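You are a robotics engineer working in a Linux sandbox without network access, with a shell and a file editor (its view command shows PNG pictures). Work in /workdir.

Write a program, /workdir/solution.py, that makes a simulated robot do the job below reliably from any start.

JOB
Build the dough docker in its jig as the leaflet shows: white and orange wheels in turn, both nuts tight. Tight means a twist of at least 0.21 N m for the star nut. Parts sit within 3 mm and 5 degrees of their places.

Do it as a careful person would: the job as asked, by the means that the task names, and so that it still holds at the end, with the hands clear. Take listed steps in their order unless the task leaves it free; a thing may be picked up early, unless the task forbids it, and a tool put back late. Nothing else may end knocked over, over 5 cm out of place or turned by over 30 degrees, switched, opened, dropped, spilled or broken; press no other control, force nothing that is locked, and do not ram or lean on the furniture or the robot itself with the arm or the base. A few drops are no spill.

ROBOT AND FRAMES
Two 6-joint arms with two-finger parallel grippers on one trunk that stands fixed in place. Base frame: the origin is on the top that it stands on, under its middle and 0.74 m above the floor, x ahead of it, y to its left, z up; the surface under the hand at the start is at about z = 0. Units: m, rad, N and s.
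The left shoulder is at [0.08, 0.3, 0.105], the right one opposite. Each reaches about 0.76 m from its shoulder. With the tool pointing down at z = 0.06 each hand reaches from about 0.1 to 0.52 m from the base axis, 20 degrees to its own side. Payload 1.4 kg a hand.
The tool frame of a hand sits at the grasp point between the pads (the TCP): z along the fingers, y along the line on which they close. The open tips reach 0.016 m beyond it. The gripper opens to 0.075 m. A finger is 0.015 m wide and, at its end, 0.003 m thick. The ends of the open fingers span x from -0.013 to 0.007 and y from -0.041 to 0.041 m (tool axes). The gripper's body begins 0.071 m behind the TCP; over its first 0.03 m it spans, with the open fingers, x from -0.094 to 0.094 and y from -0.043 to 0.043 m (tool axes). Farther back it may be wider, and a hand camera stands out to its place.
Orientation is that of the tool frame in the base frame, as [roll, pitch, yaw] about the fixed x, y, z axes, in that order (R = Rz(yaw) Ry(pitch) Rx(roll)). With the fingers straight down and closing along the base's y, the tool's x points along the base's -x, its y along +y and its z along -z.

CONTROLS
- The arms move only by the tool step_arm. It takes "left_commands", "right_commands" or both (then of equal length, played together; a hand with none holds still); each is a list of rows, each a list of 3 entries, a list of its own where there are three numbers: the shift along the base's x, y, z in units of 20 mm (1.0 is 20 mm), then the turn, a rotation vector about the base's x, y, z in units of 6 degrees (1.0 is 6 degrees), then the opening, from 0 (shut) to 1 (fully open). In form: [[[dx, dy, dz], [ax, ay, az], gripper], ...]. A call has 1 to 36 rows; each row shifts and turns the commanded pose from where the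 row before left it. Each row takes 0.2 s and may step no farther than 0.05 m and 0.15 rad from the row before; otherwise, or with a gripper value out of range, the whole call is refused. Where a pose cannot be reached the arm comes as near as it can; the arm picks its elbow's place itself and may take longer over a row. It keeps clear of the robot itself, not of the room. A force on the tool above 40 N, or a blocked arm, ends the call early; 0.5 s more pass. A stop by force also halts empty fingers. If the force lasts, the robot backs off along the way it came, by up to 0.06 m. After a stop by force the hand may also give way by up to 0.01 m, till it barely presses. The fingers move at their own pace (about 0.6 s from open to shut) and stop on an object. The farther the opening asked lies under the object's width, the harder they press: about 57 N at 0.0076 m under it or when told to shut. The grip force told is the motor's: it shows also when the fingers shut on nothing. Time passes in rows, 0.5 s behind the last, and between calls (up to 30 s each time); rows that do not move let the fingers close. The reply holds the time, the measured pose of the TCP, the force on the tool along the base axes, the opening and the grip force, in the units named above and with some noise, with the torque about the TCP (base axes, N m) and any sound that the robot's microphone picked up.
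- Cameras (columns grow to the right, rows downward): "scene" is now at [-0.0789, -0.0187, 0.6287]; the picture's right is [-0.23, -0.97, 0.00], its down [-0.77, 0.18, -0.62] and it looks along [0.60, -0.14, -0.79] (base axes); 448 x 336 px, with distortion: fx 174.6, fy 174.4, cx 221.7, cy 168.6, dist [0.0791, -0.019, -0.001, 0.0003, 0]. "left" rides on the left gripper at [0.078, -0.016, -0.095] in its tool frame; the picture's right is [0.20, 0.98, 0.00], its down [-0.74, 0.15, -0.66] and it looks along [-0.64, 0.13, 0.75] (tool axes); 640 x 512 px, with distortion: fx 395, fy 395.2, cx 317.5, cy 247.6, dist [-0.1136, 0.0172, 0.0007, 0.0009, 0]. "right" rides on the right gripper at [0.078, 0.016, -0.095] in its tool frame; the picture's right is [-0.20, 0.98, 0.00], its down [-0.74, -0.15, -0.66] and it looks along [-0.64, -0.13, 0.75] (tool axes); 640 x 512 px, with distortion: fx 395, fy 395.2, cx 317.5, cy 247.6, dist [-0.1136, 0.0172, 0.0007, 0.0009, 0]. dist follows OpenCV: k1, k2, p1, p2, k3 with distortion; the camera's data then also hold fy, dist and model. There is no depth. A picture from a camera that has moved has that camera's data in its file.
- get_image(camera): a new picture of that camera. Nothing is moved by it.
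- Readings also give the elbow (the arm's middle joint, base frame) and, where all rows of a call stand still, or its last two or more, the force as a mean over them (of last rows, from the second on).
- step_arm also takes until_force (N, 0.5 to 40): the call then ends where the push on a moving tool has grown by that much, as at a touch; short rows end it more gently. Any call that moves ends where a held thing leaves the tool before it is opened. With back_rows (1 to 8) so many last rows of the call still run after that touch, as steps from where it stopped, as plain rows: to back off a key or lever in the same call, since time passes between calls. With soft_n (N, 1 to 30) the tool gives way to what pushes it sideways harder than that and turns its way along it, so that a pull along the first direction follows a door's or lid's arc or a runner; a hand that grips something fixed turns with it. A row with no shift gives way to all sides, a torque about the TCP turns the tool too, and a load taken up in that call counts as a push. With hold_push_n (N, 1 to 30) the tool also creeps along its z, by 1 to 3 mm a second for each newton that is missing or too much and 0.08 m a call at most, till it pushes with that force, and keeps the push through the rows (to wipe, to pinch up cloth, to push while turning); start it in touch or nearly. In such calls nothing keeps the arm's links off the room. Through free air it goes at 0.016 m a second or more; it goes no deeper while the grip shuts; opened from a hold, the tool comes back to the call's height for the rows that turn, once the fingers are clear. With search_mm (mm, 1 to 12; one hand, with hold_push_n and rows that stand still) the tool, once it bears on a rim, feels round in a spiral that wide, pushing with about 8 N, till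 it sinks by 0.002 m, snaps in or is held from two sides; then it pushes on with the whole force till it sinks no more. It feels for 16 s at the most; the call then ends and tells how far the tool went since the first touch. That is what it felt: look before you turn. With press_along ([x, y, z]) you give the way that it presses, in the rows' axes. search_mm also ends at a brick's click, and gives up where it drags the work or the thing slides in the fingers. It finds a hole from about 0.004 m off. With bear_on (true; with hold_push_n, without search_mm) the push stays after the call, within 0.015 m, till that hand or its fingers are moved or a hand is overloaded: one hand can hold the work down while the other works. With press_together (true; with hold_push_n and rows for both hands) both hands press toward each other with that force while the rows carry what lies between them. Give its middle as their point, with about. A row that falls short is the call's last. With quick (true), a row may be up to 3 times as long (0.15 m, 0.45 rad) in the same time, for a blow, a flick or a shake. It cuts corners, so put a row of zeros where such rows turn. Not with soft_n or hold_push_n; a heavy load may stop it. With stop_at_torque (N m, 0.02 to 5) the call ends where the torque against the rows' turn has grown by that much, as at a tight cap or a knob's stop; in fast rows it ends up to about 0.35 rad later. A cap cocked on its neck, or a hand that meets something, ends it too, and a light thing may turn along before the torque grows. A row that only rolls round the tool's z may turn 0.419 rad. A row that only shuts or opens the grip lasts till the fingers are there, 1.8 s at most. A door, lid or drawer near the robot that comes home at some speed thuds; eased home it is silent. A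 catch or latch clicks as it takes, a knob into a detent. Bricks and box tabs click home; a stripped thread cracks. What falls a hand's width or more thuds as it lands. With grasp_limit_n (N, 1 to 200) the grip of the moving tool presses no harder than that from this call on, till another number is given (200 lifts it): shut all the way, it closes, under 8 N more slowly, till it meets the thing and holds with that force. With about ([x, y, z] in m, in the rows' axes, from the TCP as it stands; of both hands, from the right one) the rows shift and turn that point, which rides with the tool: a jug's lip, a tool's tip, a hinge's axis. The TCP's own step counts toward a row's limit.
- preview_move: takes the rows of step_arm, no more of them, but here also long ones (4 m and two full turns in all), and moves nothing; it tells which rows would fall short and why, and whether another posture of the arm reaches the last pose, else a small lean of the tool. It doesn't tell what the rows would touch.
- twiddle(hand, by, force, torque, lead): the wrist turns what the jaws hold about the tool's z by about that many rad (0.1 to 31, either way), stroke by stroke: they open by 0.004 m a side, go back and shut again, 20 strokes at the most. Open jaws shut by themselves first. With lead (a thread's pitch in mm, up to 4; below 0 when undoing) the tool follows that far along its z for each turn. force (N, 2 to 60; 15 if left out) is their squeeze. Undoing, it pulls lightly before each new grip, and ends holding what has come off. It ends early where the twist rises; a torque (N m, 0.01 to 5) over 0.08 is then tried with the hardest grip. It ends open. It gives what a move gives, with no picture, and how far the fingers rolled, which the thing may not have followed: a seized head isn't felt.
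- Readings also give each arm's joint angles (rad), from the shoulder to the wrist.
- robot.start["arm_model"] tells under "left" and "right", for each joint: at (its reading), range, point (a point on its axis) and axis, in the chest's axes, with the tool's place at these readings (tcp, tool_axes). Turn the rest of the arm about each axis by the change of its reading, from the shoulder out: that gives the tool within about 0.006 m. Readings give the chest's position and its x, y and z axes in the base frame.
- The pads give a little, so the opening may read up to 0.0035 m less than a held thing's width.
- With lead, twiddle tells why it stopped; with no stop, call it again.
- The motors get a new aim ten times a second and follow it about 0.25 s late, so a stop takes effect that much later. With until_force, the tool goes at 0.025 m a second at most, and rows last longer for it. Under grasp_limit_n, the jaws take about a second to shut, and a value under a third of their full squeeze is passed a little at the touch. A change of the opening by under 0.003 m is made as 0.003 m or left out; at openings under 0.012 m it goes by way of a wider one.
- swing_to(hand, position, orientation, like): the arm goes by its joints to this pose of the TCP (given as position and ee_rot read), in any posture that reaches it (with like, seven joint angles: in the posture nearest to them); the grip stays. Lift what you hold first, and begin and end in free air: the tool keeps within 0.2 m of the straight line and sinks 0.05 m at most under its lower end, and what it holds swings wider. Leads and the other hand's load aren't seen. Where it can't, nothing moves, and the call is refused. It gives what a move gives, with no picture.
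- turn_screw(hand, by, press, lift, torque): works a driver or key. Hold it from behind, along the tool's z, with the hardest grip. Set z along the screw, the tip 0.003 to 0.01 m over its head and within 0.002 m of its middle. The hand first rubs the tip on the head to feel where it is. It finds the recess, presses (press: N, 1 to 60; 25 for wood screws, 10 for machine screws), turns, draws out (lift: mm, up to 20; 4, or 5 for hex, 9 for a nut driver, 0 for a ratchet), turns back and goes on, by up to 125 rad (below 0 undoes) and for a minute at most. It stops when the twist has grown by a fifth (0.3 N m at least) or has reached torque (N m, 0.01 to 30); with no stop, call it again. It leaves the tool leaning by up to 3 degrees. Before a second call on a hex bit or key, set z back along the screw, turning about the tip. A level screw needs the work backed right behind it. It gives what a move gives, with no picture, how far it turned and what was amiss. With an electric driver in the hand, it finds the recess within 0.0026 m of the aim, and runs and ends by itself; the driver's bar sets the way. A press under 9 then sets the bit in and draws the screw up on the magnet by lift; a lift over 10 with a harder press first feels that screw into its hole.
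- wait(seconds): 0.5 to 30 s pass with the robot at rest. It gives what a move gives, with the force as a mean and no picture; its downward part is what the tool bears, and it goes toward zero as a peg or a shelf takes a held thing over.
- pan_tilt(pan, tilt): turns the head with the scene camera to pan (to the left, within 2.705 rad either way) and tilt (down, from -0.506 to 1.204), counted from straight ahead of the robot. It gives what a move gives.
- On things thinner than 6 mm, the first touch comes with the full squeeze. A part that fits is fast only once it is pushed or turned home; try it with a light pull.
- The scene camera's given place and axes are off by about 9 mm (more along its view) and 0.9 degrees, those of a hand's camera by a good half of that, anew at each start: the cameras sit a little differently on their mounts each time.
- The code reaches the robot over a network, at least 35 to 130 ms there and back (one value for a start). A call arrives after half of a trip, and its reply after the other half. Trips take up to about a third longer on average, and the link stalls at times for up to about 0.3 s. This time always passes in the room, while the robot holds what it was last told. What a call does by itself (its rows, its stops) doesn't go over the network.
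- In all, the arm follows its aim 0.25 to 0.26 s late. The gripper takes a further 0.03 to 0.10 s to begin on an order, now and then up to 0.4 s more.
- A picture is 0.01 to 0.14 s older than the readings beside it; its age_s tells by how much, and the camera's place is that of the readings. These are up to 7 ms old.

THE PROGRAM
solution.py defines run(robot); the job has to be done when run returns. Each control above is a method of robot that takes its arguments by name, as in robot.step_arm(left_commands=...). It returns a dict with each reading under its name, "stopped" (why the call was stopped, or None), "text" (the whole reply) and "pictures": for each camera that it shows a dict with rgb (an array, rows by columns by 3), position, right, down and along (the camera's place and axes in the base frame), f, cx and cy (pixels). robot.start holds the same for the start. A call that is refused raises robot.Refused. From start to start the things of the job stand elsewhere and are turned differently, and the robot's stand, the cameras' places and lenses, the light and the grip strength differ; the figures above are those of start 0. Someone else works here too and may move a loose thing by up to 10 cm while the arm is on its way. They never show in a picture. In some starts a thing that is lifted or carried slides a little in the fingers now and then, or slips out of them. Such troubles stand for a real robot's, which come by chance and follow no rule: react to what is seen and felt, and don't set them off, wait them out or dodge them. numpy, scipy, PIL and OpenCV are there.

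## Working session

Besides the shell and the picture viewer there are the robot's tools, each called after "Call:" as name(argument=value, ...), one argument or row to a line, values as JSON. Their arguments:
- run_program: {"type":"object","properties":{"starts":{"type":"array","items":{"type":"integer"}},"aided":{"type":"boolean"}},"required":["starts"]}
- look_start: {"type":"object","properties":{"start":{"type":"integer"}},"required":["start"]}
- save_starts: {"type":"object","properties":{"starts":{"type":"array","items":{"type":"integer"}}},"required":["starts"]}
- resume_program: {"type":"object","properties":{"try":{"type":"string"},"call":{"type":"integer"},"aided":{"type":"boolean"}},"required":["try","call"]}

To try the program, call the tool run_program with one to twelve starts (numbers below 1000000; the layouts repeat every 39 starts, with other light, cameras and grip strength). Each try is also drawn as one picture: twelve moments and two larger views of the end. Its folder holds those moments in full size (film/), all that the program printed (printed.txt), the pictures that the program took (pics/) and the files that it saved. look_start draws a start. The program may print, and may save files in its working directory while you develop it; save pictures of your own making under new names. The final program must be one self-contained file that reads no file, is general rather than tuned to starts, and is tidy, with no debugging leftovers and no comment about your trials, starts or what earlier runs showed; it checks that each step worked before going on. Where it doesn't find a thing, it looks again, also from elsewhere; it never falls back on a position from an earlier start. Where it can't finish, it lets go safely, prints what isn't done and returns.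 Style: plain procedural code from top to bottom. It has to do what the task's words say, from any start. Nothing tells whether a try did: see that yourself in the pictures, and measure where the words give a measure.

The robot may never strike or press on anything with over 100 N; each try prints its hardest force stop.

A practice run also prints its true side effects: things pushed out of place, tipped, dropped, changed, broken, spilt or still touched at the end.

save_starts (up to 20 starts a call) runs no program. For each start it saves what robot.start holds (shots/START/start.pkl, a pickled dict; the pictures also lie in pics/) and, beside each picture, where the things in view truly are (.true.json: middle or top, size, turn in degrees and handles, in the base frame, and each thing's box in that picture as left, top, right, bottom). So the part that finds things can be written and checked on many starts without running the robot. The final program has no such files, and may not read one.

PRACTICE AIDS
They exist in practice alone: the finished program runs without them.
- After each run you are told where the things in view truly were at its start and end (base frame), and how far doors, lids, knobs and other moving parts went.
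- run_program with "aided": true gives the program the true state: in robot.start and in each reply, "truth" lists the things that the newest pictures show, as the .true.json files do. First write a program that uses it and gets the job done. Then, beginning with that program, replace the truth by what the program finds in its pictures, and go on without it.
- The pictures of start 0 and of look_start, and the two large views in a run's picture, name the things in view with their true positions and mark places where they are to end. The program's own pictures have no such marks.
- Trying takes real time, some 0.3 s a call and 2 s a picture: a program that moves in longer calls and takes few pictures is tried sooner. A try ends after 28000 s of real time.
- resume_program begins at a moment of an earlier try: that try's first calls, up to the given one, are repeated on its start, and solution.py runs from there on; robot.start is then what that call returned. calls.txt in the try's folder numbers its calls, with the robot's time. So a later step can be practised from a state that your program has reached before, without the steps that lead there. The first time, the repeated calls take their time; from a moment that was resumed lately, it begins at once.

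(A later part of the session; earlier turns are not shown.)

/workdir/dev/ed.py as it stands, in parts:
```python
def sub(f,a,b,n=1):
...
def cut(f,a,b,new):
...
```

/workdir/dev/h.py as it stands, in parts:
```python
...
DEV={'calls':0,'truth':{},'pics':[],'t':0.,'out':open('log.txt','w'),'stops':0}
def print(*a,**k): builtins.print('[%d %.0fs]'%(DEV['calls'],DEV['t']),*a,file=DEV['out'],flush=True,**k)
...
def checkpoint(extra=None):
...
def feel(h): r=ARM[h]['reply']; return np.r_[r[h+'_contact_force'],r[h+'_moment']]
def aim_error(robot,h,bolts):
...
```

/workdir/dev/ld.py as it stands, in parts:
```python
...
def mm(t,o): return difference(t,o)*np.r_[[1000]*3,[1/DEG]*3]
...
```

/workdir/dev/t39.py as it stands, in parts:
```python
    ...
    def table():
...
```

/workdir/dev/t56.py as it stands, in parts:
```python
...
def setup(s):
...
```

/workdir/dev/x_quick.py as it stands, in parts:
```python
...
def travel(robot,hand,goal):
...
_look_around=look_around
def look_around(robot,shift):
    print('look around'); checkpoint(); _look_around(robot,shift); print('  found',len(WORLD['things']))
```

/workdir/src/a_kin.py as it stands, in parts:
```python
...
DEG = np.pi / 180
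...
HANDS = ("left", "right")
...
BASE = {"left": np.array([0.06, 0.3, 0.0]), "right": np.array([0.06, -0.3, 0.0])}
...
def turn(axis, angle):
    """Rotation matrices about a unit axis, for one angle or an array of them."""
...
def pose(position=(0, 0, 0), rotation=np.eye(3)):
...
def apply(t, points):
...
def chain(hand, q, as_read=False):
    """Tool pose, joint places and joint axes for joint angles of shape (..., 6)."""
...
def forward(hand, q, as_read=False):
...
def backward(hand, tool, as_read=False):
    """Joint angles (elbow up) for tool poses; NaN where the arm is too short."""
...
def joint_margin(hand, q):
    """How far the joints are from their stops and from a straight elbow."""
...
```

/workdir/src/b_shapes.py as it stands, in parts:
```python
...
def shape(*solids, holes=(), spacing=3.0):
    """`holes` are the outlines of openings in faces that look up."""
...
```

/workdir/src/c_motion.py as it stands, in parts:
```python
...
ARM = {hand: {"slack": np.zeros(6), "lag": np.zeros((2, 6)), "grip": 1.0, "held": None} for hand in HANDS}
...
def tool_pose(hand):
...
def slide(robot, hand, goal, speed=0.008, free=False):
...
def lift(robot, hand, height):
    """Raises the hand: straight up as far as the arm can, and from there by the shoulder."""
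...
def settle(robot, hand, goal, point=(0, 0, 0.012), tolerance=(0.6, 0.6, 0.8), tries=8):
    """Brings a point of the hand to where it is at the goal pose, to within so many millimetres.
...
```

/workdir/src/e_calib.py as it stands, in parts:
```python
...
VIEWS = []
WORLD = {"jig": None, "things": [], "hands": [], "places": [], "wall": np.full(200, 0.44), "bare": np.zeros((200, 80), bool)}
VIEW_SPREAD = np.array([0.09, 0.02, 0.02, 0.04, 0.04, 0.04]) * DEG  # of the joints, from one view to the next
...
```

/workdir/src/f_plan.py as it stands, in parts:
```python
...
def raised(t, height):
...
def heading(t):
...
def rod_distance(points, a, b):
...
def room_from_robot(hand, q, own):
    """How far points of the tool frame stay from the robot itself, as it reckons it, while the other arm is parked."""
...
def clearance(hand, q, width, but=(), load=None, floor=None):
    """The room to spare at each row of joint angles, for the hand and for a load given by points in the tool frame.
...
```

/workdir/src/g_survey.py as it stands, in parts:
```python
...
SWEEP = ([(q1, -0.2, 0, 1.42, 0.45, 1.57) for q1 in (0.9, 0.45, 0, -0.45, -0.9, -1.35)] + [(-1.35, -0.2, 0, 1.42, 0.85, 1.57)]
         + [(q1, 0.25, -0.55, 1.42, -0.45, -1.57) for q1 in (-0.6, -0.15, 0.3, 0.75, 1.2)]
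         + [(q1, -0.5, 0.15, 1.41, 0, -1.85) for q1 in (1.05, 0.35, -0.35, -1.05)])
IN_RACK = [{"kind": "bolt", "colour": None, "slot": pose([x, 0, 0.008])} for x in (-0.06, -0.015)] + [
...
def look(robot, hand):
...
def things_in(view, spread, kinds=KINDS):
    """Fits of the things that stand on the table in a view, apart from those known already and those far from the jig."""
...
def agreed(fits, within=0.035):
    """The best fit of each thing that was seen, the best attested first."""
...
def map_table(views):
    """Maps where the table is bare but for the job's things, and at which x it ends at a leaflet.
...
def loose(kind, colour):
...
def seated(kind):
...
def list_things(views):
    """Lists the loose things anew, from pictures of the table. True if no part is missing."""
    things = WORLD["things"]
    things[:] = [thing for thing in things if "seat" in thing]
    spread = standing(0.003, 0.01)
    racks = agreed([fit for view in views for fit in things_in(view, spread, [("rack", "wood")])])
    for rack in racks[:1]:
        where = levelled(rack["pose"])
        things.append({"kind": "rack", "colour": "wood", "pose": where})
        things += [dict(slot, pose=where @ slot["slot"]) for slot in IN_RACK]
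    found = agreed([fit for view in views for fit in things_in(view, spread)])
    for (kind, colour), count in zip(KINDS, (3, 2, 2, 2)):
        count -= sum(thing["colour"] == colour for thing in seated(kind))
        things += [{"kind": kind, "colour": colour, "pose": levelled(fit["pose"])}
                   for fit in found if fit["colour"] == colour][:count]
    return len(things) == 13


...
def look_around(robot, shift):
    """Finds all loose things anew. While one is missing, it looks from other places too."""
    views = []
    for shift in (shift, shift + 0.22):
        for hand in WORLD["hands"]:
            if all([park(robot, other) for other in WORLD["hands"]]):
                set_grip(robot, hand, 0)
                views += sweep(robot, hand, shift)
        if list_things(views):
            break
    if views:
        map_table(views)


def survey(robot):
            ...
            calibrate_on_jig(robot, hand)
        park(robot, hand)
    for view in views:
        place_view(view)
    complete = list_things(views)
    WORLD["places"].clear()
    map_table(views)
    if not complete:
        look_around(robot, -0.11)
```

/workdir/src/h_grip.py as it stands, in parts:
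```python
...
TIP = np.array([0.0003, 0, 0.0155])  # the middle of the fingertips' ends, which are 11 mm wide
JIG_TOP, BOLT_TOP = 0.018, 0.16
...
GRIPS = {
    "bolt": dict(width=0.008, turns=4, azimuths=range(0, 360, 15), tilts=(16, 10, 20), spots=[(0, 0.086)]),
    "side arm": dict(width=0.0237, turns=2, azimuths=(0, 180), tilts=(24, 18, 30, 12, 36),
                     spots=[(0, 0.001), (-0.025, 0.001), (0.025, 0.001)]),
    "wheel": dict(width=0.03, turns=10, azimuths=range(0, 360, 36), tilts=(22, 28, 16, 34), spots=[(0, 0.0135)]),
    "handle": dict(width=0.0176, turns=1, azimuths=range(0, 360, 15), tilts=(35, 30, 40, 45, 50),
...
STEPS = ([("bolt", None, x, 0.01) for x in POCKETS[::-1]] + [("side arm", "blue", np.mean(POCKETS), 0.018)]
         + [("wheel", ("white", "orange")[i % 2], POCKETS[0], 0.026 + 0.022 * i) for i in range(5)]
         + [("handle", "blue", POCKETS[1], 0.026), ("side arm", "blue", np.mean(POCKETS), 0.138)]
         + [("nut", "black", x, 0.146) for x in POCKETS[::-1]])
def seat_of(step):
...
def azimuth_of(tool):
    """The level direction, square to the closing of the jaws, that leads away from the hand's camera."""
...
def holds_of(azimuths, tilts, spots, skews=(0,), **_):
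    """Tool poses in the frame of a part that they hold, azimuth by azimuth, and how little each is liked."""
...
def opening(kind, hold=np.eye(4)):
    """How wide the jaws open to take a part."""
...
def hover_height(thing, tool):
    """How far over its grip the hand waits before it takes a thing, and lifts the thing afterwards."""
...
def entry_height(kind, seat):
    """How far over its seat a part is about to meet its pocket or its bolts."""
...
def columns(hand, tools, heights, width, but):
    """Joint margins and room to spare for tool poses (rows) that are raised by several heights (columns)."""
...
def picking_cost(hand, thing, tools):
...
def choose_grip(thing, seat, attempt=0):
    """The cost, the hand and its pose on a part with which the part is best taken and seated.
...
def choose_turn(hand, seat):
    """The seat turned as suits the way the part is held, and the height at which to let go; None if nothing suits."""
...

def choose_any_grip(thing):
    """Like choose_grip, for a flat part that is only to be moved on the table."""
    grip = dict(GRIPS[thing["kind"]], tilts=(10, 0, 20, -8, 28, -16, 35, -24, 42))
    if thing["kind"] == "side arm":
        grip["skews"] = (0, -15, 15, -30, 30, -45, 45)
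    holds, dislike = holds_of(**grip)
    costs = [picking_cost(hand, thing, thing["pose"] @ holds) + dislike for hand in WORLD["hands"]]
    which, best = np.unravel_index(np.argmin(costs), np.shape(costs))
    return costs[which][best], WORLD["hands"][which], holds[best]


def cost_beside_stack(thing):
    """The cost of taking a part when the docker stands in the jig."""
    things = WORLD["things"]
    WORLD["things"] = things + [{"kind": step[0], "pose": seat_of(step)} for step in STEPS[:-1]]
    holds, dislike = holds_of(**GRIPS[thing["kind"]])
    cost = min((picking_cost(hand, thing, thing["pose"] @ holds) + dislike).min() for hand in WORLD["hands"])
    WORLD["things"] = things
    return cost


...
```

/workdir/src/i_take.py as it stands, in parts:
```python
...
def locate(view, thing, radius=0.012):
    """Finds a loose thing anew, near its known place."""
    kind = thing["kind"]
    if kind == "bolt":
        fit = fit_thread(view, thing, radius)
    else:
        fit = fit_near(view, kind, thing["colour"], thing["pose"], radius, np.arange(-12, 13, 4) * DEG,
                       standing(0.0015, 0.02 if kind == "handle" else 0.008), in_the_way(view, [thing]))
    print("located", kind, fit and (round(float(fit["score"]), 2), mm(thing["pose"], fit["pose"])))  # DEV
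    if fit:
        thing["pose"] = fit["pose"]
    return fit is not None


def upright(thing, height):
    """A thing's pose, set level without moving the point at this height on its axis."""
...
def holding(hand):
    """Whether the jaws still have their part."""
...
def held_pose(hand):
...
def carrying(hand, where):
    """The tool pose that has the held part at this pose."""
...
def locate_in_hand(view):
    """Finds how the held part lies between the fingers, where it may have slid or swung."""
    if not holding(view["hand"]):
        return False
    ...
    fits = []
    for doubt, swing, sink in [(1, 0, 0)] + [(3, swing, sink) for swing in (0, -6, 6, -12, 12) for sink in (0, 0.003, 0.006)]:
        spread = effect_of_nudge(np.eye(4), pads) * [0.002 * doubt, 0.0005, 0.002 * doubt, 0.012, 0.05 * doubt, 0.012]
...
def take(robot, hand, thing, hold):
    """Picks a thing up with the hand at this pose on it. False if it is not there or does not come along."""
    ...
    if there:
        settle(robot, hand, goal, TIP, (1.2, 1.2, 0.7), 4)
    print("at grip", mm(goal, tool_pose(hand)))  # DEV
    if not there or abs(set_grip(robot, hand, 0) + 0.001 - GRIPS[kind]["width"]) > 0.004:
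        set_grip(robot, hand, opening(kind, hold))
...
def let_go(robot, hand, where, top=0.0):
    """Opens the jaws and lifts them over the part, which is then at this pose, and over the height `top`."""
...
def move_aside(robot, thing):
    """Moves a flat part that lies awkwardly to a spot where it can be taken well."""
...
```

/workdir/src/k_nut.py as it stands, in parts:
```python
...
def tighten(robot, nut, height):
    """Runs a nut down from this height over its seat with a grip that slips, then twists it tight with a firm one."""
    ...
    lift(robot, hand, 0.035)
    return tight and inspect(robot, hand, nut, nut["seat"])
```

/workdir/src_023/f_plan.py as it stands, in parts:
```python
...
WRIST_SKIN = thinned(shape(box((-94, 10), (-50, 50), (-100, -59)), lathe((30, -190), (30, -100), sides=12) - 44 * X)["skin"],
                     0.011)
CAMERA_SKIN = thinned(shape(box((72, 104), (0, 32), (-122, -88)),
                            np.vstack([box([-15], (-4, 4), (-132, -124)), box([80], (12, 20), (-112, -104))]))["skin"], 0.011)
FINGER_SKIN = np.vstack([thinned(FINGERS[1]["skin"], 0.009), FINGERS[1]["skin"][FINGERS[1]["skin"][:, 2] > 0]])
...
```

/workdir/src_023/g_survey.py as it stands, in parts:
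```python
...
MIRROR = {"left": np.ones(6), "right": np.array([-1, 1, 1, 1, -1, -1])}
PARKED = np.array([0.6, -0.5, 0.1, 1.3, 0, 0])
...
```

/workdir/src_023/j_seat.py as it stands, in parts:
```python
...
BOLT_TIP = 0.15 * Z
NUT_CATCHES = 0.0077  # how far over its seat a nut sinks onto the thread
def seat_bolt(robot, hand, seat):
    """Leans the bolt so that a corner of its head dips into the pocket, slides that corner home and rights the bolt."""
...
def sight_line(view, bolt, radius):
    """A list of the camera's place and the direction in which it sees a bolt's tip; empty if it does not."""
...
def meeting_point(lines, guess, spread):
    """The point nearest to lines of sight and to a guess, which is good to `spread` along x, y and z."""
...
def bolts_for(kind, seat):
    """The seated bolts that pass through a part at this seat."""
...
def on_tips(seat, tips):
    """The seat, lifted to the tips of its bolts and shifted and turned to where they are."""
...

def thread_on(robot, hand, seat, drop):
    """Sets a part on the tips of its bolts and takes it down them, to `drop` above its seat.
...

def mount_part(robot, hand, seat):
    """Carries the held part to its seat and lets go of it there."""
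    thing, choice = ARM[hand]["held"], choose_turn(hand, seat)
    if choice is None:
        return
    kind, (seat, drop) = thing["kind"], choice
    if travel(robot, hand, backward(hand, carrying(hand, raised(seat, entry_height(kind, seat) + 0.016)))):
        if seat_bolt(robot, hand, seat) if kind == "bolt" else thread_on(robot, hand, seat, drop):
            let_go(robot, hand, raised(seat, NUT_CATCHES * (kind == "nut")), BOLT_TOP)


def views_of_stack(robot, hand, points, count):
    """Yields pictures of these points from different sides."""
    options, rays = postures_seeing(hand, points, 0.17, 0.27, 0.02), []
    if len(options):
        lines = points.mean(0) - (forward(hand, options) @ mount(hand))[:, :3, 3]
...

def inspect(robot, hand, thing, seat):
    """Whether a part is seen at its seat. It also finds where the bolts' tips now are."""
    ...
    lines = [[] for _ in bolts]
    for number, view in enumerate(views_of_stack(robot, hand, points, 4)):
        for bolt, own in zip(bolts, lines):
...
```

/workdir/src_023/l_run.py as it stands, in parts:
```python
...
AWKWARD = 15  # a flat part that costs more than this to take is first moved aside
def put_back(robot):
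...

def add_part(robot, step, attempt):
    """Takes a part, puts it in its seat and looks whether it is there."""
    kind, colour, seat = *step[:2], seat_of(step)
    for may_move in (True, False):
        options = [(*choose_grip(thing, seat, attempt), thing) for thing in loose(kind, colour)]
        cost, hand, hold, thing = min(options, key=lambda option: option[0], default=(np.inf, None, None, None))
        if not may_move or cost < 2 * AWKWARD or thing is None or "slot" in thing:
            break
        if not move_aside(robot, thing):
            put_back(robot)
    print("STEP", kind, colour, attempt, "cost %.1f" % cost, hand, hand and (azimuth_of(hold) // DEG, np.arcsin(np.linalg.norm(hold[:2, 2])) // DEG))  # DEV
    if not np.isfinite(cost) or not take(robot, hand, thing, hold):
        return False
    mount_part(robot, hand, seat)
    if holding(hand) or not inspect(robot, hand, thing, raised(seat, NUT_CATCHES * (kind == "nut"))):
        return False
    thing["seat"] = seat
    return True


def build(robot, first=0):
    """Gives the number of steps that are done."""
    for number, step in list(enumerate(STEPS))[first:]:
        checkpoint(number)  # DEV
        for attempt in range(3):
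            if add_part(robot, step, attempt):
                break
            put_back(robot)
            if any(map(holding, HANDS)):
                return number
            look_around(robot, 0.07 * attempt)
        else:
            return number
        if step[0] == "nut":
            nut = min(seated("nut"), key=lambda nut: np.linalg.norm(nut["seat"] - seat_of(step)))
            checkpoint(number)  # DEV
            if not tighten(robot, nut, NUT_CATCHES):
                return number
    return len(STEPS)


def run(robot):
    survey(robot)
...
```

```bash
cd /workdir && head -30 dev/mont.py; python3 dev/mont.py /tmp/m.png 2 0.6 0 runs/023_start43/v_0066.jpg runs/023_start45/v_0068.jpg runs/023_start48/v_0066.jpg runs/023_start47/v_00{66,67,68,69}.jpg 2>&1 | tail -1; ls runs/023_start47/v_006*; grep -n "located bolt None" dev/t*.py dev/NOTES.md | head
```

```text
import sys,cv2,numpy as np
# usage: mont.py out cols scale flip files...
out,cols,sc,flip=sys.argv[1],int(sys.argv[2]),float(sys.argv[3]),int(sys.argv[4])
ims=[]
for f in sys.argv[5:]:
    im=cv2.imread(f)
    if flip: im=im[::-1,::-1].copy()
    im=cv2.resize(im,None,fx=sc,fy=sc,interpolation=cv2.INTER_CUBIC if sc>1 else cv2.INTER_AREA)
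    cv2.putText(im,'/'.join(f.split('/')[-3::2])[:-4],(3,14),0,0.45,(0,255,255),1); ims.append(im)
H=max(i.shape[0] for i in ims);W=max(i.shape[1] for i in ims)
ims=[cv2.copyMakeBorder(i,0,H-i.shape[0],0,W-i.shape[1],cv2.BORDER_CONSTANT) for i in ims]
while len(ims)%cols: ims.append(np.zeros_like(ims[0]))
cv2.imwrite(out,np.vstack([np.hstack(ims[i:i+cols]) for i in range(0,len(ims),cols)]))

runs/023_start47/v_0060.jpg
runs/023_start47/v_0062.jpg
runs/023_start47/v_0066.jpg
```

```bash
cd /workdir && python3 dev/mont.py /tmp/m.png 2 0.7 0 runs/023_start43/v_0066.jpg runs/023_start45/v_0068.jpg runs/023_start48/v_0066.jpg runs/023_start47/v_0066.jpg; ls -lt dev/t*.py | head -30 | awk '{print $8,$9}' | tr '\n' ' '; head -20 dev/t39.py
```

```text
08:05 dev/t58.py 08:04 dev/t57.py 08:00 dev/t56.py 07:58 dev/t55.py 07:56 dev/t54.py 07:52 dev/t53.py 07:51 dev/t52.py 07:50 dev/t51.py 07:46 dev/t50.py 07:43 dev/t49.py 07:42 dev/t48.py 07:42 dev/t42.py 07:39 dev/t47.py 07:38 dev/t46.py 07:38 dev/t45.py 07:37 dev/t44.py 07:37 dev/t43.py 07:36 dev/t41.py 06:20 dev/t40.py 06:19 dev/t39.py 06:17 dev/t38.py 06:15 dev/t37.py 05:45 dev/t36.py 05:44 dev/t35.py 05:43 dev/t34.py 04:29 dev/t33.py 03:37 dev/t32.py 03:35 dev/t31.py 03:23 dev/t30.py 03:13 dev/t27.py exec(open('/workdir/dev/ld.py').read())
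import re
NAMES={'pin wheel':'wheel','side arm':'side arm','star nut':'nut'}
def first_ck(run): return min(int(f.split('_')[-1][:-4]) for f in glob.glob(f'/workdir/runs/{run}/ck_*.pkl'))
for run in sys.argv[1:]:
    log=open(f'runs/{run}/log.txt').read()
    load_ck(run,first_ck(run)); things=WORLD['things']; WORLD['things']=[]
    E0={h:ERRORS[h].copy() for h in HANDS}; n0=len(VIEWS); rows=[]
    for c,what in re.findall(r'\[(\d+) \d+s\] (located (?:wheel|side|nut)|pocket|inspect)',log):
        v=pic(run,int(c)); spread=standing(0.01,0.03); got=[]
        for kind,col in KINDS:
            for f in detect(v,kind,col,spread,in_the_way(v,['jig'])):
                d=np.linalg.norm(f['pose'][:3,3]-v['camera'][:3,3])
                if abs(f['pose'][2,3])<0.01 and f['score']>0.65 and d<0.3 and np.linalg.norm(f['pose'][:2,3]-WORLD['jig'][:2,3])>0.08: add_sighting(v,f,'table'); got.append((kind[0],d))
        f=fit_near(v,'jig','brown',WORLD['jig'],0.006,[0],standing(0.006,0.02),in_the_way(v,['jig']))
        if f and f['score']>0.7 and f['count']>60: add_sighting(v,f,'jig'); got.append(('J',0))
        v.pop('rgb'); rows.append((c,what,v,got))
    def table():
        out=[]
        for c,what,v,got in rows:
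```

View /tmp/m.png

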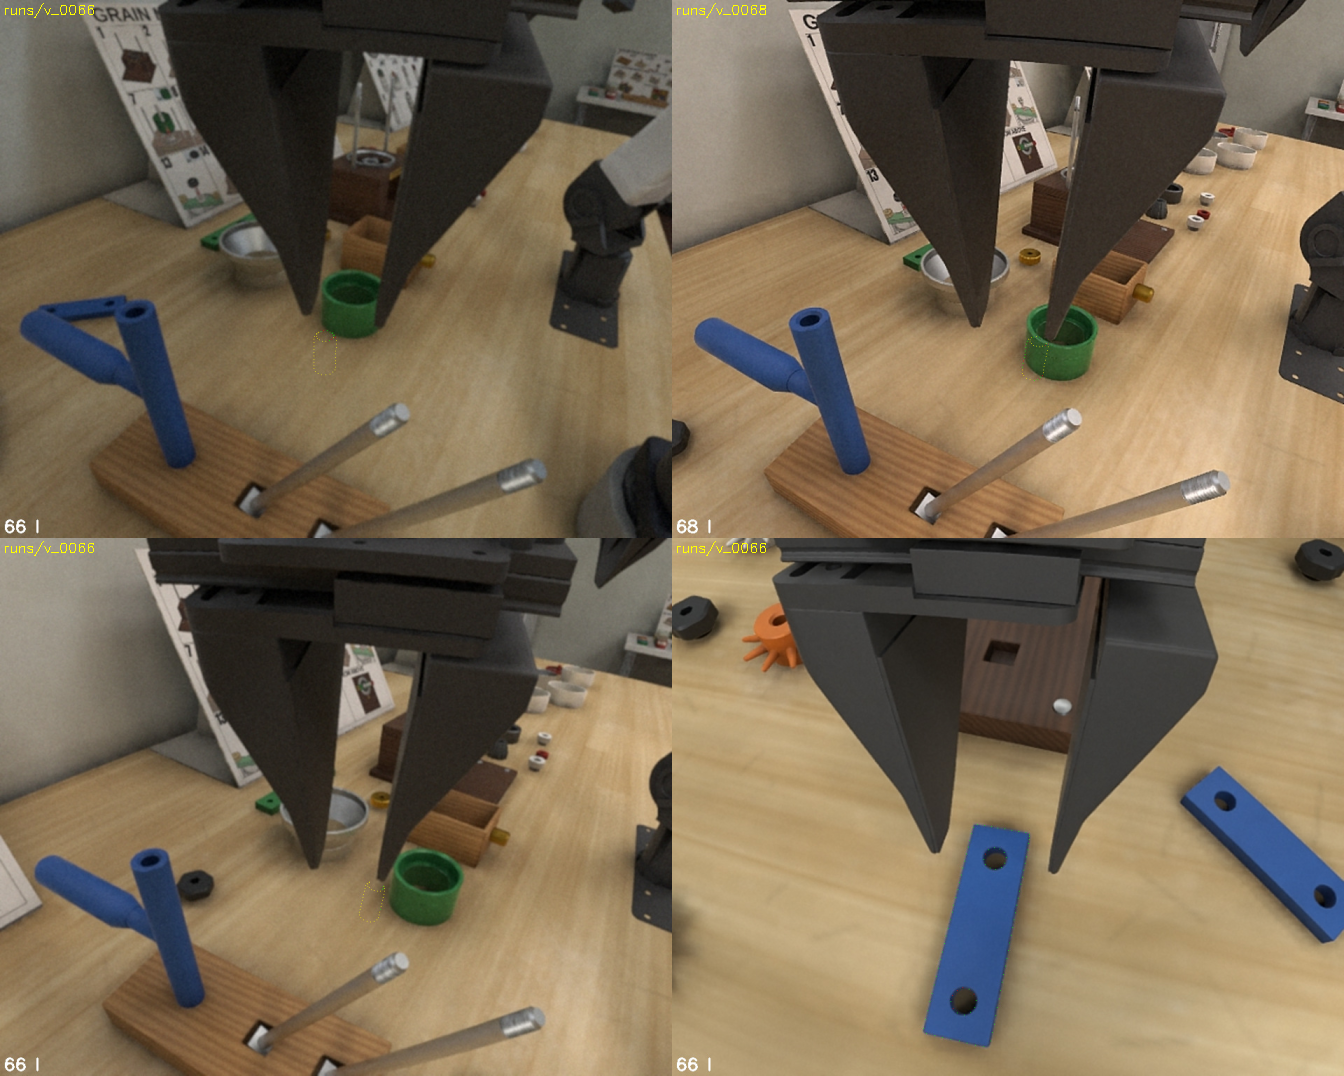

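```bash
cd /workdir && cat dev/t57.py; cat dev/t56.py; cat dev/ed.py; cat dev/mk.sh
```

```text
__name__='x'; exec(open('/workdir/dev/t56.py').read())
for s,xy in ((38,(.13,.35)),(2,(.125,.384)),(37,None),(29,None),(18,None)):
    setup(s); t=min(WORLD['things'][4:],key=lambda t:min(np.linalg.norm(t['pose'][:3,3]-b) for b in BASE.values())); h=min(HANDS,key=lambda h:np.linalg.norm(t['pose'][:3,3]-BASE[h])); print(s,t['kind'],t['pose'][:2,3],heading(t['pose'])/DEG)
    g=dict(GRIPS[t['kind']],tilts=range(-40,45,4),skews=(0,-10,10,-20,20,30) if t['kind']!='side arm' else (0,-15,15,-30,30,-45,45)); holds,dis=holds_of(**g); tools=t['pose']@holds
    m,r=columns(h,tools,np.outer(hover_height(t,tools),[0,.5,1]),opening(t['kind']),[t]); m=m.min(1); r=r.min(1)
    for i in np.argsort(strain(m,r)+np.where(r>0,0,0))[:5] if (r>0).any() else np.argsort(-r)[:5]: print('   az %.0f (rel %.0f) tilt %.0f margin %.2f room %.1f'%(azimuth_of(tools[i])/DEG,azimuth_of(holds[i])/DEG,np.arcsin(-tools[i][2,0])/DEG,m[i],r[i]*1000),backward(h,tools[i]))
exec(open('/workdir/dev/ld.py').read())
L=pickle.load(open('dev/layouts.pkl','rb')); RACK0=list(IN_RACK)
def setup(s):
    l=L[s]; WORLD['jig']=l['jig'].copy(); y=l['jig'][1,3]; y=min((-.07,.03,.33,.43),key=lambda v:abs(v-y)); WORLD['jig'][:2,3]=.3735,y; T=WORLD['things']; T.clear(); WORLD['wall'][:]=0.7
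    WORLD['wall'][int((y+1-.2)*100):int((y+1+.2)*100)]=max(l['leaf']['centre'][0]-.09,max([t['centre'][0]+.03 for t in l['things'] if t['name'] in('side arm','pin wheel','star nut') and abs(t['centre'][1]-y)<.22])) if l['leaf'] else .545
    WORLD['hands']=[h for h in HANDS if np.linalg.norm(WORLD['jig'][:3,3]-BASE[h])<.6]
    for h in HANDS: ARM[h]['motors']=PARKED[h]; ARM[h]['width']=.04; ARM[h]['held']=None
    B=sorted([t for t in l['things'] if t['name']=='long bolt'],key=lambda t:t['centre'][0]); R=pose([*B[0]['centre'][:2],0],turn(Z,(B[0]['yaw']+90)*DEG))@pose([.06,0,0])
    T.append(dict(kind='rack',colour='wood',pose=R)); T+=[dict(x,pose=R@x['slot']) for x in RACK0]
    for t in l['things']:
        k={'side arm':'side arm','pin wheel':'wheel','star nut':'nut'}.get(t['name'])
        if k: T.append(dict(kind=k,colour=None,pose=pose([*t['centre'][:2],0],turn(Z,t['yaw']*DEG))))
    WORLD['places']=[w[:3,3] for _,w in placed_things()]; WORLD['bare']=area_between(WORLD['places']+[BASE[h] for h in WORLD['hands']],5)
tilt=lambda H:np.arcsin(H[2,0])/-DEG
def aside(t):
    c2,h2,hold2=choose_any_grip(t); p=t['pose'][:2,3].copy()
    if not np.isfinite(c2): return '[%s NOGRIP %.2f %.2f]'%(t['kind'][0],*p)
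    sp=choose_spot(h2,t,hold2)
    if sp is not None: t['pose']=sp
    return '[%s%s%.0f/%.0f%s]'%(t['kind'][0],h2[0].upper(),tilt(hold2),c2,'' if sp is not None else 'NOSPOT')
if __name__=='__main__':
  for s in map(int,sys.argv[1:]):
    setup(s); out=[]; t0=time.time()
    for t in WORLD['things'][4:]:
        if cost_beside_stack(t)>AWKWARD: out.append(aside(t))
    for kind,col,x,z in STEPS:
        seat=WORLD['jig']@pose([x,0,z]); c=[t for t in WORLD['things'] if t['kind']==kind and 'seat' not in t]
        if not c: WORLD['things'].append(dict(kind=kind,pose=seat,seat=seat)); out.append('-'); continue
        cost,h,hold,t=min([(*choose_grip(t,seat),t) for t in c[:2]],key=lambda o:o[0]); pre=''
        if cost>2*AWKWARD and 'slot' not in t: pre=aside(t); cost,h,hold=choose_grip(t,seat)
        if np.isfinite(cost):
            t['in hand']=inverse(hold); ARM[h]['held']=t; r=choose_turn(h,seat); ARM[h]['held']=None
            out.append(pre+'%s%s%.0f/%.0f'%(kind[0],h[0].upper(),tilt(hold),cost)+('d%.0f'%(r[1]*1000) if r[1] else ''))
        else: out.append(pre+'%s!!!(%.2f %.2f %.0f)'%(kind[0],*t['pose'][:2,3],heading(t['pose'])/DEG))
        t['pose']=seat; t['seat']=seat
    print(s,'%.2f'%WORLD['jig'][1,3],' '.join(out),'%.0fs'%(time.time()-t0),flush=True)
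def sub(f,a,b,n=1):
    f='/workdir/'+f; s=open(f).read(); assert s.count(a)>=1,(f,a); s=s.replace(a,b) if n==0 else s.replace(a,b,n); open(f,'w').write(s)
def cut(f,a,b,new):
    f='/workdir/'+f; s=open(f).read(); i=s.index(a); j=s.index(b,i) if b else len(s); open(f,'w').write(s[:i]+new+s[j:])
#!/bin/bash
cd /workdir; cat src/*.py dev/h.py dev/$1.py > solution.py; python3 -m py_compile solution.py && wc -l solution.py
```

```bash
cd /workdir && python3 - <<'E'
exec(open('dev/ed.py').read())
cut('src/h_grip.py','def choose_any_grip','def cost_beside_stack','''def choose_any_grip(thing):
    """Like choose_grip, for a flat part that is only to be moved on the table."""
    grip = dict(GRIPS[thing["kind"]], tilts=(10, 0, 20, -8, 28, -16, 35, -24, 42, -30, -36))
    if thing["kind"] == "side arm":
        grip.update(skews=(0, -15, 15, -30, 30, -45, 45))
    else:
        grip.update(skews=(0, -9, 9, -18, 18), spots=[(x, grip["spots"][0][1]) for x in (0, -0.005, 0.005)])
    holds, dislike = holds_of(**grip)
    costs = [picking_cost(hand, thing, thing["pose"] @ holds) + dislike for hand in WORLD["hands"]]
    which, best = np.unravel_index(np.argmin(costs), np.shape(costs))
    return costs[which][best], WORLD["hands"][which], holds[best]


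''')
E
cat > dev/t59.py <<'E'
__name__='x'; exec(open('/workdir/dev/t56.py').read())
for s in (38,2,37,29,18):
    setup(s); t=min(WORLD['things'][4:],key=lambda t:min(np.linalg.norm(t['pose'][:3,3]-b) for b in BASE.values())); t0=time.time()
    c,h,hold=choose_any_grip(t); tools=(t['pose']@hold)[None]
    m,r=columns(h,tools,np.outer(hover_height(t,tools),[0,.5,1]),opening(t['kind']),[t])
    print(s,t['kind'],t['pose'][:2,3],'cost %.1f'%c,h,'az %.0f tilt %.0f'%(azimuth_of(tools[0])/DEG,np.arcsin(-hold[2,0])/DEG),m,r*1000,'%.1fs'%(time.time()-t0))
E
python3 dev/t59.py
```

```text
38 nut [0.13 0.35] cost inf left az 45 tilt 10 [[0.37 0.43 0.38]] [[-23.72 -30.49 -30.53]] 2.5s
2 wheel [0.12 0.38] cost 2.9 left az -7 tilt -8 [[0.46 0.4  0.35]] [[7.04 8.23 9.68]] 4.1s
37 nut [0.15 0.34] cost 2.9 left az 60 tilt -8 [[0.5  0.42 0.34]] [[11.63 14.73 17.78]] 2.5s
29 side arm [0.16 0.27] cost 2.9 left az 68 tilt -16 [[0.48 0.41 0.32]] [[ 5.27  6.55 11.62]] 1.5s
18 wheel [0.17 0.3 ] cost 1.1 left az 48 tilt 0 [[0.49 0.43 0.38]] [[ 6.95  9.89 13.73]] 3.7s
```

```bash
cd /workdir && cat dev/t58.py | head -50; cat > dev/t60.py <<'E'
__name__='x'; exec(open('/workdir/dev/t56.py').read())
setup(38); t=min(WORLD['things'][4:],key=lambda t:min(np.linalg.norm(t['pose'][:3,3]-b) for b in BASE.values())); h='left'
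print(t['pose'][:2,3],heading(t['pose'])/DEG)
g=dict(GRIPS['nut'],tilts=range(-44,45,4),skews=(0,-9,9,-18,18,-27,27),spots=[(x,.004) for x in (0,-.005,.005)]); holds,dis=holds_of(**g); tools=t['pose']@holds
q=backward(h,tools); m=joint_margin(h,q); ok=m>0.04; tools,holds,q,m=tools[ok],holds[ok],q[ok],m[ok]
bulk=np.vstack([WRIST_SKIN, CAMERA_SKIN*[1,-1,1]]); slim=np.vstack([(FINGER_SKIN + .021 * Y) * [1, side, 1] for side in (-1, 1)])
def parts(q):
    T,pl,_=chain(h,q,True); out=[]
    for own in (WRIST_SKIN,CAMERA_SKIN*[1,-1,1],slim):
        p=apply(T,own); out+=[rod_distance(p,BASE[h]+[-.01,-.06,.04],BASE[h]+[-.01,.06,.04]).min(1)-.058,rod_distance(p,pl[:,1],pl[:,2]).min(1)-.046]
    return np.array(out).T*1000
P=parts(q); c=clearance(h,q,.042,[t]); 
for i in np.argsort(-c)[:10]: print('az %.0f tilt %.0f m %.2f room %.1f'%(azimuth_of(tools[i])/DEG,np.arcsin(-holds[i][2,0])/DEG,m[i],c[i]*1000),P[i].round(),q[i])
E
python3 dev/t60.py
```

```text
exec(open('/workdir/dev/ld.py').read())
from scipy.optimize import minimize
P=pickle.load(open('runs/025_start2/prev.pkl','rb'))+pickle.load(open('runs/013_start33/prev.pkl','rb')); h='left'
Q=np.array([p[5] for p in P]); bad=np.array(['short' in p[6] for p in P]); tools,places,_=chain(h,Q,True)
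def room(p):
    # capsules in tool frame
    caps=[((p[0],0,p[1]),(p[2],0,p[1]),p[3]),((p[4],-p[5],p[6]),(p[4],p[5],p[6]),p[7]),((p[8],p[9],p[10]),(p[8],p[9],p[10]),p[11]),((p[12],p[13],p[14]),(p[15],p[13],p[16]),p[17]),((p[12],-p[13],p[14]),(p[15],-p[13],p[16]),p[17])]
    out=[]
    for a,b,r in caps:
        pts=apply(tools,np.linspace(a,b,7)/1000)
        out+=[rod_distance(pts,places[:,1],places[:,2]).min(1)*1000-r-40,rod_distance(pts,BASE[h]+np.array([p[18],-p[19],p[20]])/1000,BASE[h]+np.array([p[18],p[19],p[20]])/1000).min(1)*1000-r-p[21]]
    return np.array(out)
p0=np.array([-65,-85,-20,35, -44,25,-85,35, 88,-16,-105,22, 0,22,12,-35,-45,12, -10,60,40,50.])
def loss(p,s): return np.logaddexp(0,room(p).min(0)*np.where(bad,1,-1)/s).sum()+(((p-p0)/30)**2).sum()
p=p0
for s in (3,1.5,.7): p=minimize(loss,p,args=(s,),method='L-BFGS-B',options=dict(maxiter=60,eps=.05)).x; r=room(p); print(s,p.round(),((r.min(0)<0)!=bad).sum(),np.sort(r.min(0)[bad])[-5:],np.sort(r.min(0)[~bad])[:5])
print(np.bincount(r.argmin(0)[abs(r.min(0))<5],minlength=10).reshape(5,2))
[0.13 0.35] 14.999999999999998
az 72 tilt -32 m 0.37 room 5.0 [14. 46. 68.  6.  4. 48.] [ 0.99  0.17  0.78  1.17 -0.13 -0.24]
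az -42 tilt -28 m 0.44 room 4.2 [24.  5. 49.  4. 13. 11.] [-0.17 -0.05  0.96  1.1   0.25  0.51]
az 72 tilt -28 m 0.39 room 3.9 [11. 41. 65.  5.  3. 44.] [ 0.98  0.09  0.82  1.14 -0.11 -0.25]
az 72 tilt -24 m 0.42 room 2.9 [ 9. 35. 62.  5.  1. 40.] [ 0.96  0.01  0.85  1.12 -0.1  -0.28]
az -42 tilt -32 m 0.43 room 2.8 [26.  9. 54.  3. 14. 15.] [-0.2   0.04  0.94  1.11  0.27  0.46]
az -48 tilt -36 m 0.43 room 2.5 [17.  2. 53.  3.  7.  9.] [-0.27  0.06  0.97  1.11  0.32  0.48]
az 72 tilt -20 m 0.44 room 1.8 [ 6. 30. 59.  6. -0. 35.] [ 0.95 -0.07  0.89  1.1  -0.09 -0.3 ]
az -33 tilt -20 m 0.45 room 1.2 [25.  3. 40.  1. 15.  9.] [-0.02 -0.17  0.98  1.08  0.18  0.53]
az -42 tilt -32 m 0.43 room 1.0 [22.  5. 51.  1.  9. 11.] [-0.2   0.02  0.96  1.11  0.27  0.47]
az -48 tilt -32 m 0.43 room 1.0 [18.  1. 51.  1.  9.  7.] [-0.29 -0.    0.97  1.11  0.27  0.48]
```

```bash
cd /workdir && python3 - <<'E'
exec(open('dev/ed.py').read())
sub('src/h_grip.py','skews=(0, -9, 9, -18, 18)','skews=(0, -9, 9, -18, 18, -27, 27)')
sub('src/h_grip.py','-24, 42, -30, -36)','-24, 42, -30, -35)')
E
python3 dev/t59.py
```

```text
38 nut [0.13 0.35] cost 7.2 left az 72 tilt -30 [[0.38 0.31 0.24]] [[4.41 3.73 3.95]] 3.6s
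2 wheel [0.12 0.38] cost 2.9 left az -7 tilt -8 [[0.46 0.4  0.35]] [[7.04 8.23 9.68]] 6.0s
37 nut [0.15 0.34] cost 2.9 left az 60 tilt -8 [[0.5  0.42 0.34]] [[11.63 14.73 17.78]] 3.4s
29 side arm [0.16 0.27] cost 2.9 left az 68 tilt -16 [[0.48 0.41 0.32]] [[ 5.27  6.55 11.62]] 1.2s
18 wheel [0.17 0.3 ] cost 1.1 left az 48 tilt 0 [[0.49 0.43 0.38]] [[ 6.95  9.89 13.73]] 5.2s
```

```bash
cd /workdir && python3 - <<'E'
exec(open('dev/ed.py').read())
cut('src/j_seat.py','def thread_on','def mount_part','''def sight_tips(robot, hand, seat, bolts, tips, spread):
    """Where the bolts' tips are, seen from just over them or, if the held part hides one, from beside them.

    None if the held part is not seen.
    """
    lines, across = [[] for _ in bolts], turn(Z, azimuth_of(tool_pose(hand))) @ Y
    for aside in (0, 0.028, -0.028):
        slide(robot, hand, carrying(hand, pose(aside * across + 0.015 * Z) @ on_tips(seat, tips)), 0.005, free=True)
        view = look(robot, hand)
        if not locate_in_hand(view):
            return None
        lines = [own or sight_line(view, bolt, 0.008) for bolt, own in zip(bolts, lines)]
        if all(lines):
            break
    print("tips", aside, [len(own) for own in lines], 1000 * (np.array([meeting_point(own, tip, spread) for own, tip in zip(lines, tips)]) - tips).ravel())  # DEV
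    return np.array([meeting_point(own, tip, spread) for own, tip in zip(lines, tips)])


def sinks(robot, hand, entry, depth, least):
    """Lowers the held part by a depth from this pose and tells whether it gets down by `least`."""
    slide(robot, hand, carrying(hand, raised(entry, -depth)), 0.002)
    print("entered", holding(hand) and mm(entry, held_pose(hand)), feel(hand))  # DEV
    return holding(hand) and held_pose(hand)[2, 3] < entry[2, 3] - least


def thread_on(robot, hand, seat, drop):
    """Sets a part on the tips of its bolts and takes it down them, to `drop` above its seat.

    The camera tells least about the distance to a tip. A miss tells the tip's height, and with it that distance;
    after further misses the aim is varied.
    """
    thing = ARM[hand]["held"]
    bolts = bolts_for(thing["kind"], seat)
    tips, spread = np.array([apply(bolt["pose"], BOLT_TIP) for bolt in bolts]), (0.001, 0.001, 0.001)
    for along, across in ((0, 0), (0, 0), (2, 0), (-2, 0), (0, 2), (0, -2), (4, 0), (-4, 0)):
        tips = sight_tips(robot, hand, seat, bolts, tips, spread)
        if tips is None:
            return False
        entry = pose(turn(Z, azimuth_of(tool_pose(hand))) @ [along, across, 0] / 1000) @ on_tips(seat, tips)
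        slide(robot, hand, carrying(hand, raised(entry, 0.005)), 0.004, free=True)
        settle(robot, hand, carrying(hand, raised(entry, 0.003)), thing["in hand"][:3, 3], (0.6, 0.6, 1.2), 4)
        print("over", mm(entry, held_pose(hand)), aim_error(robot, hand, bolts))  # DEV
        if sinks(robot, hand, entry, 0.007, 0.0027):
            if thing["kind"] == "nut":
                return True
            if sinks(robot, hand, entry, 0.014, 0.009):
                slide(robot, hand, carrying(hand, raised(seat, drop)), 0.005)
                print("down", holding(hand) and mm(seat, held_pose(hand)), drop, feel(hand))  # DEV
                return holding(hand)
        if not holding(hand):
            return False
        touch = held_pose(hand)[2, 3]
        lift(robot, hand, entry[2, 3] + 0.008 - touch)
        tips[:, 2], spread = np.clip(touch + 0.0004, BOLT_TOP - 0.004, BOLT_TOP + 0.004), (0.003, 0.003, 0.0003)
    return False


''')
sub('src/i_take.py','''    if fit:
        thing["pose"] = fit["pose"]
    return fit is not None''','''    if fit:
        thing["pose"] = fit["pose"]
    else:
        WORLD["missed"].append(thing["pose"][:3, 3])
    return fit is not None''')
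sub('src/e_calib.py','''WORLD = {"jig": None, "things": [], "hands": [], "places": [], "wall": np.full(200, 0.44), "bare": np.zeros((200, 80), bool)}''',
'''WORLD = {"jig": None, "things": [], "hands": [], "places": [], "missed": [],
         "wall": np.full(200, 0.44), "bare": np.zeros((200, 80), bool)}''')
sub('src/g_survey.py','''    found = agreed([fit for view in views for fit in things_in(view, spread)])
''','''    found = agreed([fit for view in views for fit in things_in(view, spread)])
    found.sort(key=lambda fit: sum(np.linalg.norm(fit["pose"][:3, 3] - place) < 0.02 for place in WORLD["missed"]))
''')
sub('src/i_take.py','''        settle(robot, hand, goal, TIP, (1.2, 1.2, 0.7), 4)
''','''        settle(robot, hand, goal, TIP, (1.2, 1.2, 0.7), 4)
        there = np.linalg.norm(apply(tool_pose(hand), TIP) - apply(goal, TIP)) < 0.004
''')
sub('src/i_take.py','for swing in (0, -6, 6, -12, 12) for sink in (0, 0.003, 0.006)]:','for swing in range(-18, 19, 6) for sink in (0, 0.003, 0.006)]:')
cut('src/l_run.py','def add_part','def run(','''def add_part(robot, step, attempt):
    """Takes a part, puts it in its seat and looks whether it is there."""
    kind, colour, seat = *step[:2], seat_of(step)
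    for may_move in (True, False):
        options = [(*choose_grip(thing, seat, attempt), thing) for thing in loose(kind, colour)]
        cost, hand, hold, thing = min(options, key=lambda option: option[0], default=(np.inf, None, None, None))
        if not may_move or cost < 2 * AWKWARD or thing is None or "slot" in thing:
            break
        if not move_aside(robot, thing):
            put_back(robot)
    print("STEP", kind, colour, attempt, "cost %.1f" % cost, hand, hand and (azimuth_of(hold) // DEG, np.arcsin(np.linalg.norm(hold[:2, 2])) // DEG))  # DEV
    if not np.isfinite(cost):
        return False
    if take(robot, hand, thing, hold) or "slot" in thing:
        for _ in range(3 if "slot" in thing else 1):
            if holding(hand) and mount_part(robot, hand, seat):
                return confirm(robot, hand, thing, seat)
    return False


def confirm(robot, hand, thing, seat):
    """Whether a part that was let go is at its seat. If it is not seen there, nor on the table, it looks once more."""
    resting = raised(seat, NUT_CATCHES * (thing["kind"] == "nut"))
    if not inspect(robot, hand, thing, resting, 4):
        if look_around(robot, 0.0):
            return False
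        WORLD["things"].append(thing)
        if not inspect(robot, hand, thing, resting, 8):
            return False
    thing["seat"] = seat
    return True


def build(robot, first=0):
    """Gives the number of steps that are done."""
    for number, step in list(enumerate(STEPS))[first:]:
        checkpoint(number)  # DEV
        for attempt in range(5):
            if add_part(robot, step, attempt):
                break
            put_back(robot)
            if any(map(holding, HANDS)):
                return number
            look_around(robot, 0.07 * attempt - 0.14)
        else:
            return number
        if step[0] == "nut":
            nut = min(seated("nut"), key=lambda nut: np.linalg.norm(nut["seat"] - seat_of(step)))
            checkpoint(number)  # DEV
            if not tighten(robot, nut, NUT_CATCHES):
                return number
    return len(STEPS)


''')
cut('src/j_seat.py','def mount_part','def views_of_stack','''def mount_part(robot, hand, seat):
    """Carries the held part to its seat. True if it has let go of it there."""
    thing, choice = ARM[hand]["held"], choose_turn(hand, seat)
    if choice is None:
        return False
    kind, (seat, drop) = thing["kind"], choice
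    if not travel(robot, hand, backward(hand, carrying(hand, raised(seat, entry_height(kind, seat) + 0.016)))):
        return False
    placed = holding(hand) and (seat_bolt(robot, hand, seat) if kind == "bolt" else thread_on(robot, hand, seat, drop))
    if placed:
        let_go(robot, hand, raised(seat, NUT_CATCHES * (kind == "nut")), BOLT_TOP)
    return placed


''')
sub('src/j_seat.py','def inspect(robot, hand, thing, seat):','def inspect(robot, hand, thing, seat, looks):')
sub('src/j_seat.py','views_of_stack(robot, hand, points, 4)','views_of_stack(robot, hand, points, looks)')
sub('src/k_nut.py','inspect(robot, hand, nut, nut["seat"])','inspect(robot, hand, nut, nut["seat"], 6)')
sub('src/g_survey.py','''    """Finds all loose things anew. While one is missing, it looks from other places too."""
    views = []''','''    """Finds all loose things anew. While one is missing, it looks from other places too. True if none is missing."""
    views = []''')
sub('src/g_survey.py','''    if views:
        map_table(views)
''','''    if views:
        map_table(views)
    return len(WORLD["things"]) == 13
''')
sub('dev/x_quick.py',"_look_around(robot,shift); print('  found',len(WORLD['things']))","r=_look_around(robot,shift); print('  found',len(WORLD['things'])); return r")
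E
dev/mk.sh x_quick; cat > dev/t61.py <<'E'
__name__='x'; exec(open('/workdir/dev/t56.py').read())
setup(33)
for h in HANDS:
    qs=[PARKED[h]]+[MIRROR[h]*(np.array(q)+s*np.eye(6)[0]) for s in (0,) for q in SWEEP]+[PARKED[h]]
    for s in (-.14,0,.36):
        qs=[PARKED[h]]+[MIRROR[h]*(np.array(q)+s*np.eye(6)[0]) for q in SWEEP]
        out=[]
        for a,b in zip(qs,qs[1:]):
            q=np.linspace(a,b,15); bulk=np.vstack([WRIST_SKIN,CAMERA_SKIN*[1,-1 if h=='left' else 1,1],FINGER_SKIN])
            out.append('%d/%d'%(room_from_robot(h,q,bulk).min()*1000,apply(forward(h,q),bulk)[...,2].min()*1000))
        print(h,s,' '.join(out))
E
python3 dev/t61.py
```

```text
1873 solution.py
left -0.14 73/252 171/265 171/267 171/268 137/267 39/265 39/265 42/237 170/293 176/296 176/297 176/295 147/260 147/260 147/260 4/257
left 0 73/252 171/264 171/266 171/268 168/268 73/266 69/266 69/237 176/294 176/297 176/296 176/294 147/259 147/259 147/261 28/258
left 0.36 73/252 171/262 171/265 171/267 171/268 148/267 147/267 82/239 176/296 176/297 176/295 176/291 147/258 147/258 147/260 108/260
right -0.14 73/251 171/264 171/266 171/267 137/266 39/264 39/264 42/237 170/295 176/297 176/298 176/296 147/261 147/261 147/262 4/259
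right 0 73/251 171/263 171/265 171/267 168/267 73/265 69/265 69/237 176/296 176/298 176/298 176/295 147/261 147/261 147/262 28/260
right 0.36 73/251 171/261 171/264 171/266 171/267 148/266 147/266 82/239 176/298 176/298 176/296 176/293 147/259 147/259 147/262 108/261
```

```bash
cd /workdir && python3 - <<'E'
exec(open('dev/ed.py').read())
sub('src/l_run.py','look_around(robot, 0.07 * attempt - 0.14)','look_around(robot, 0.06 * attempt - 0.06)')
sub('src/g_survey.py','look_around(robot, -0.11)','look_around(robot, -0.08)')
sub('src/g_survey.py','for q1 in (1.05, 0.35, -0.35, -1.05)]','for q1 in (1.05, 0.35, -0.35, -0.97)]')
E
dev/mk.sh x_quick
```

```text
1873 solution.py
```

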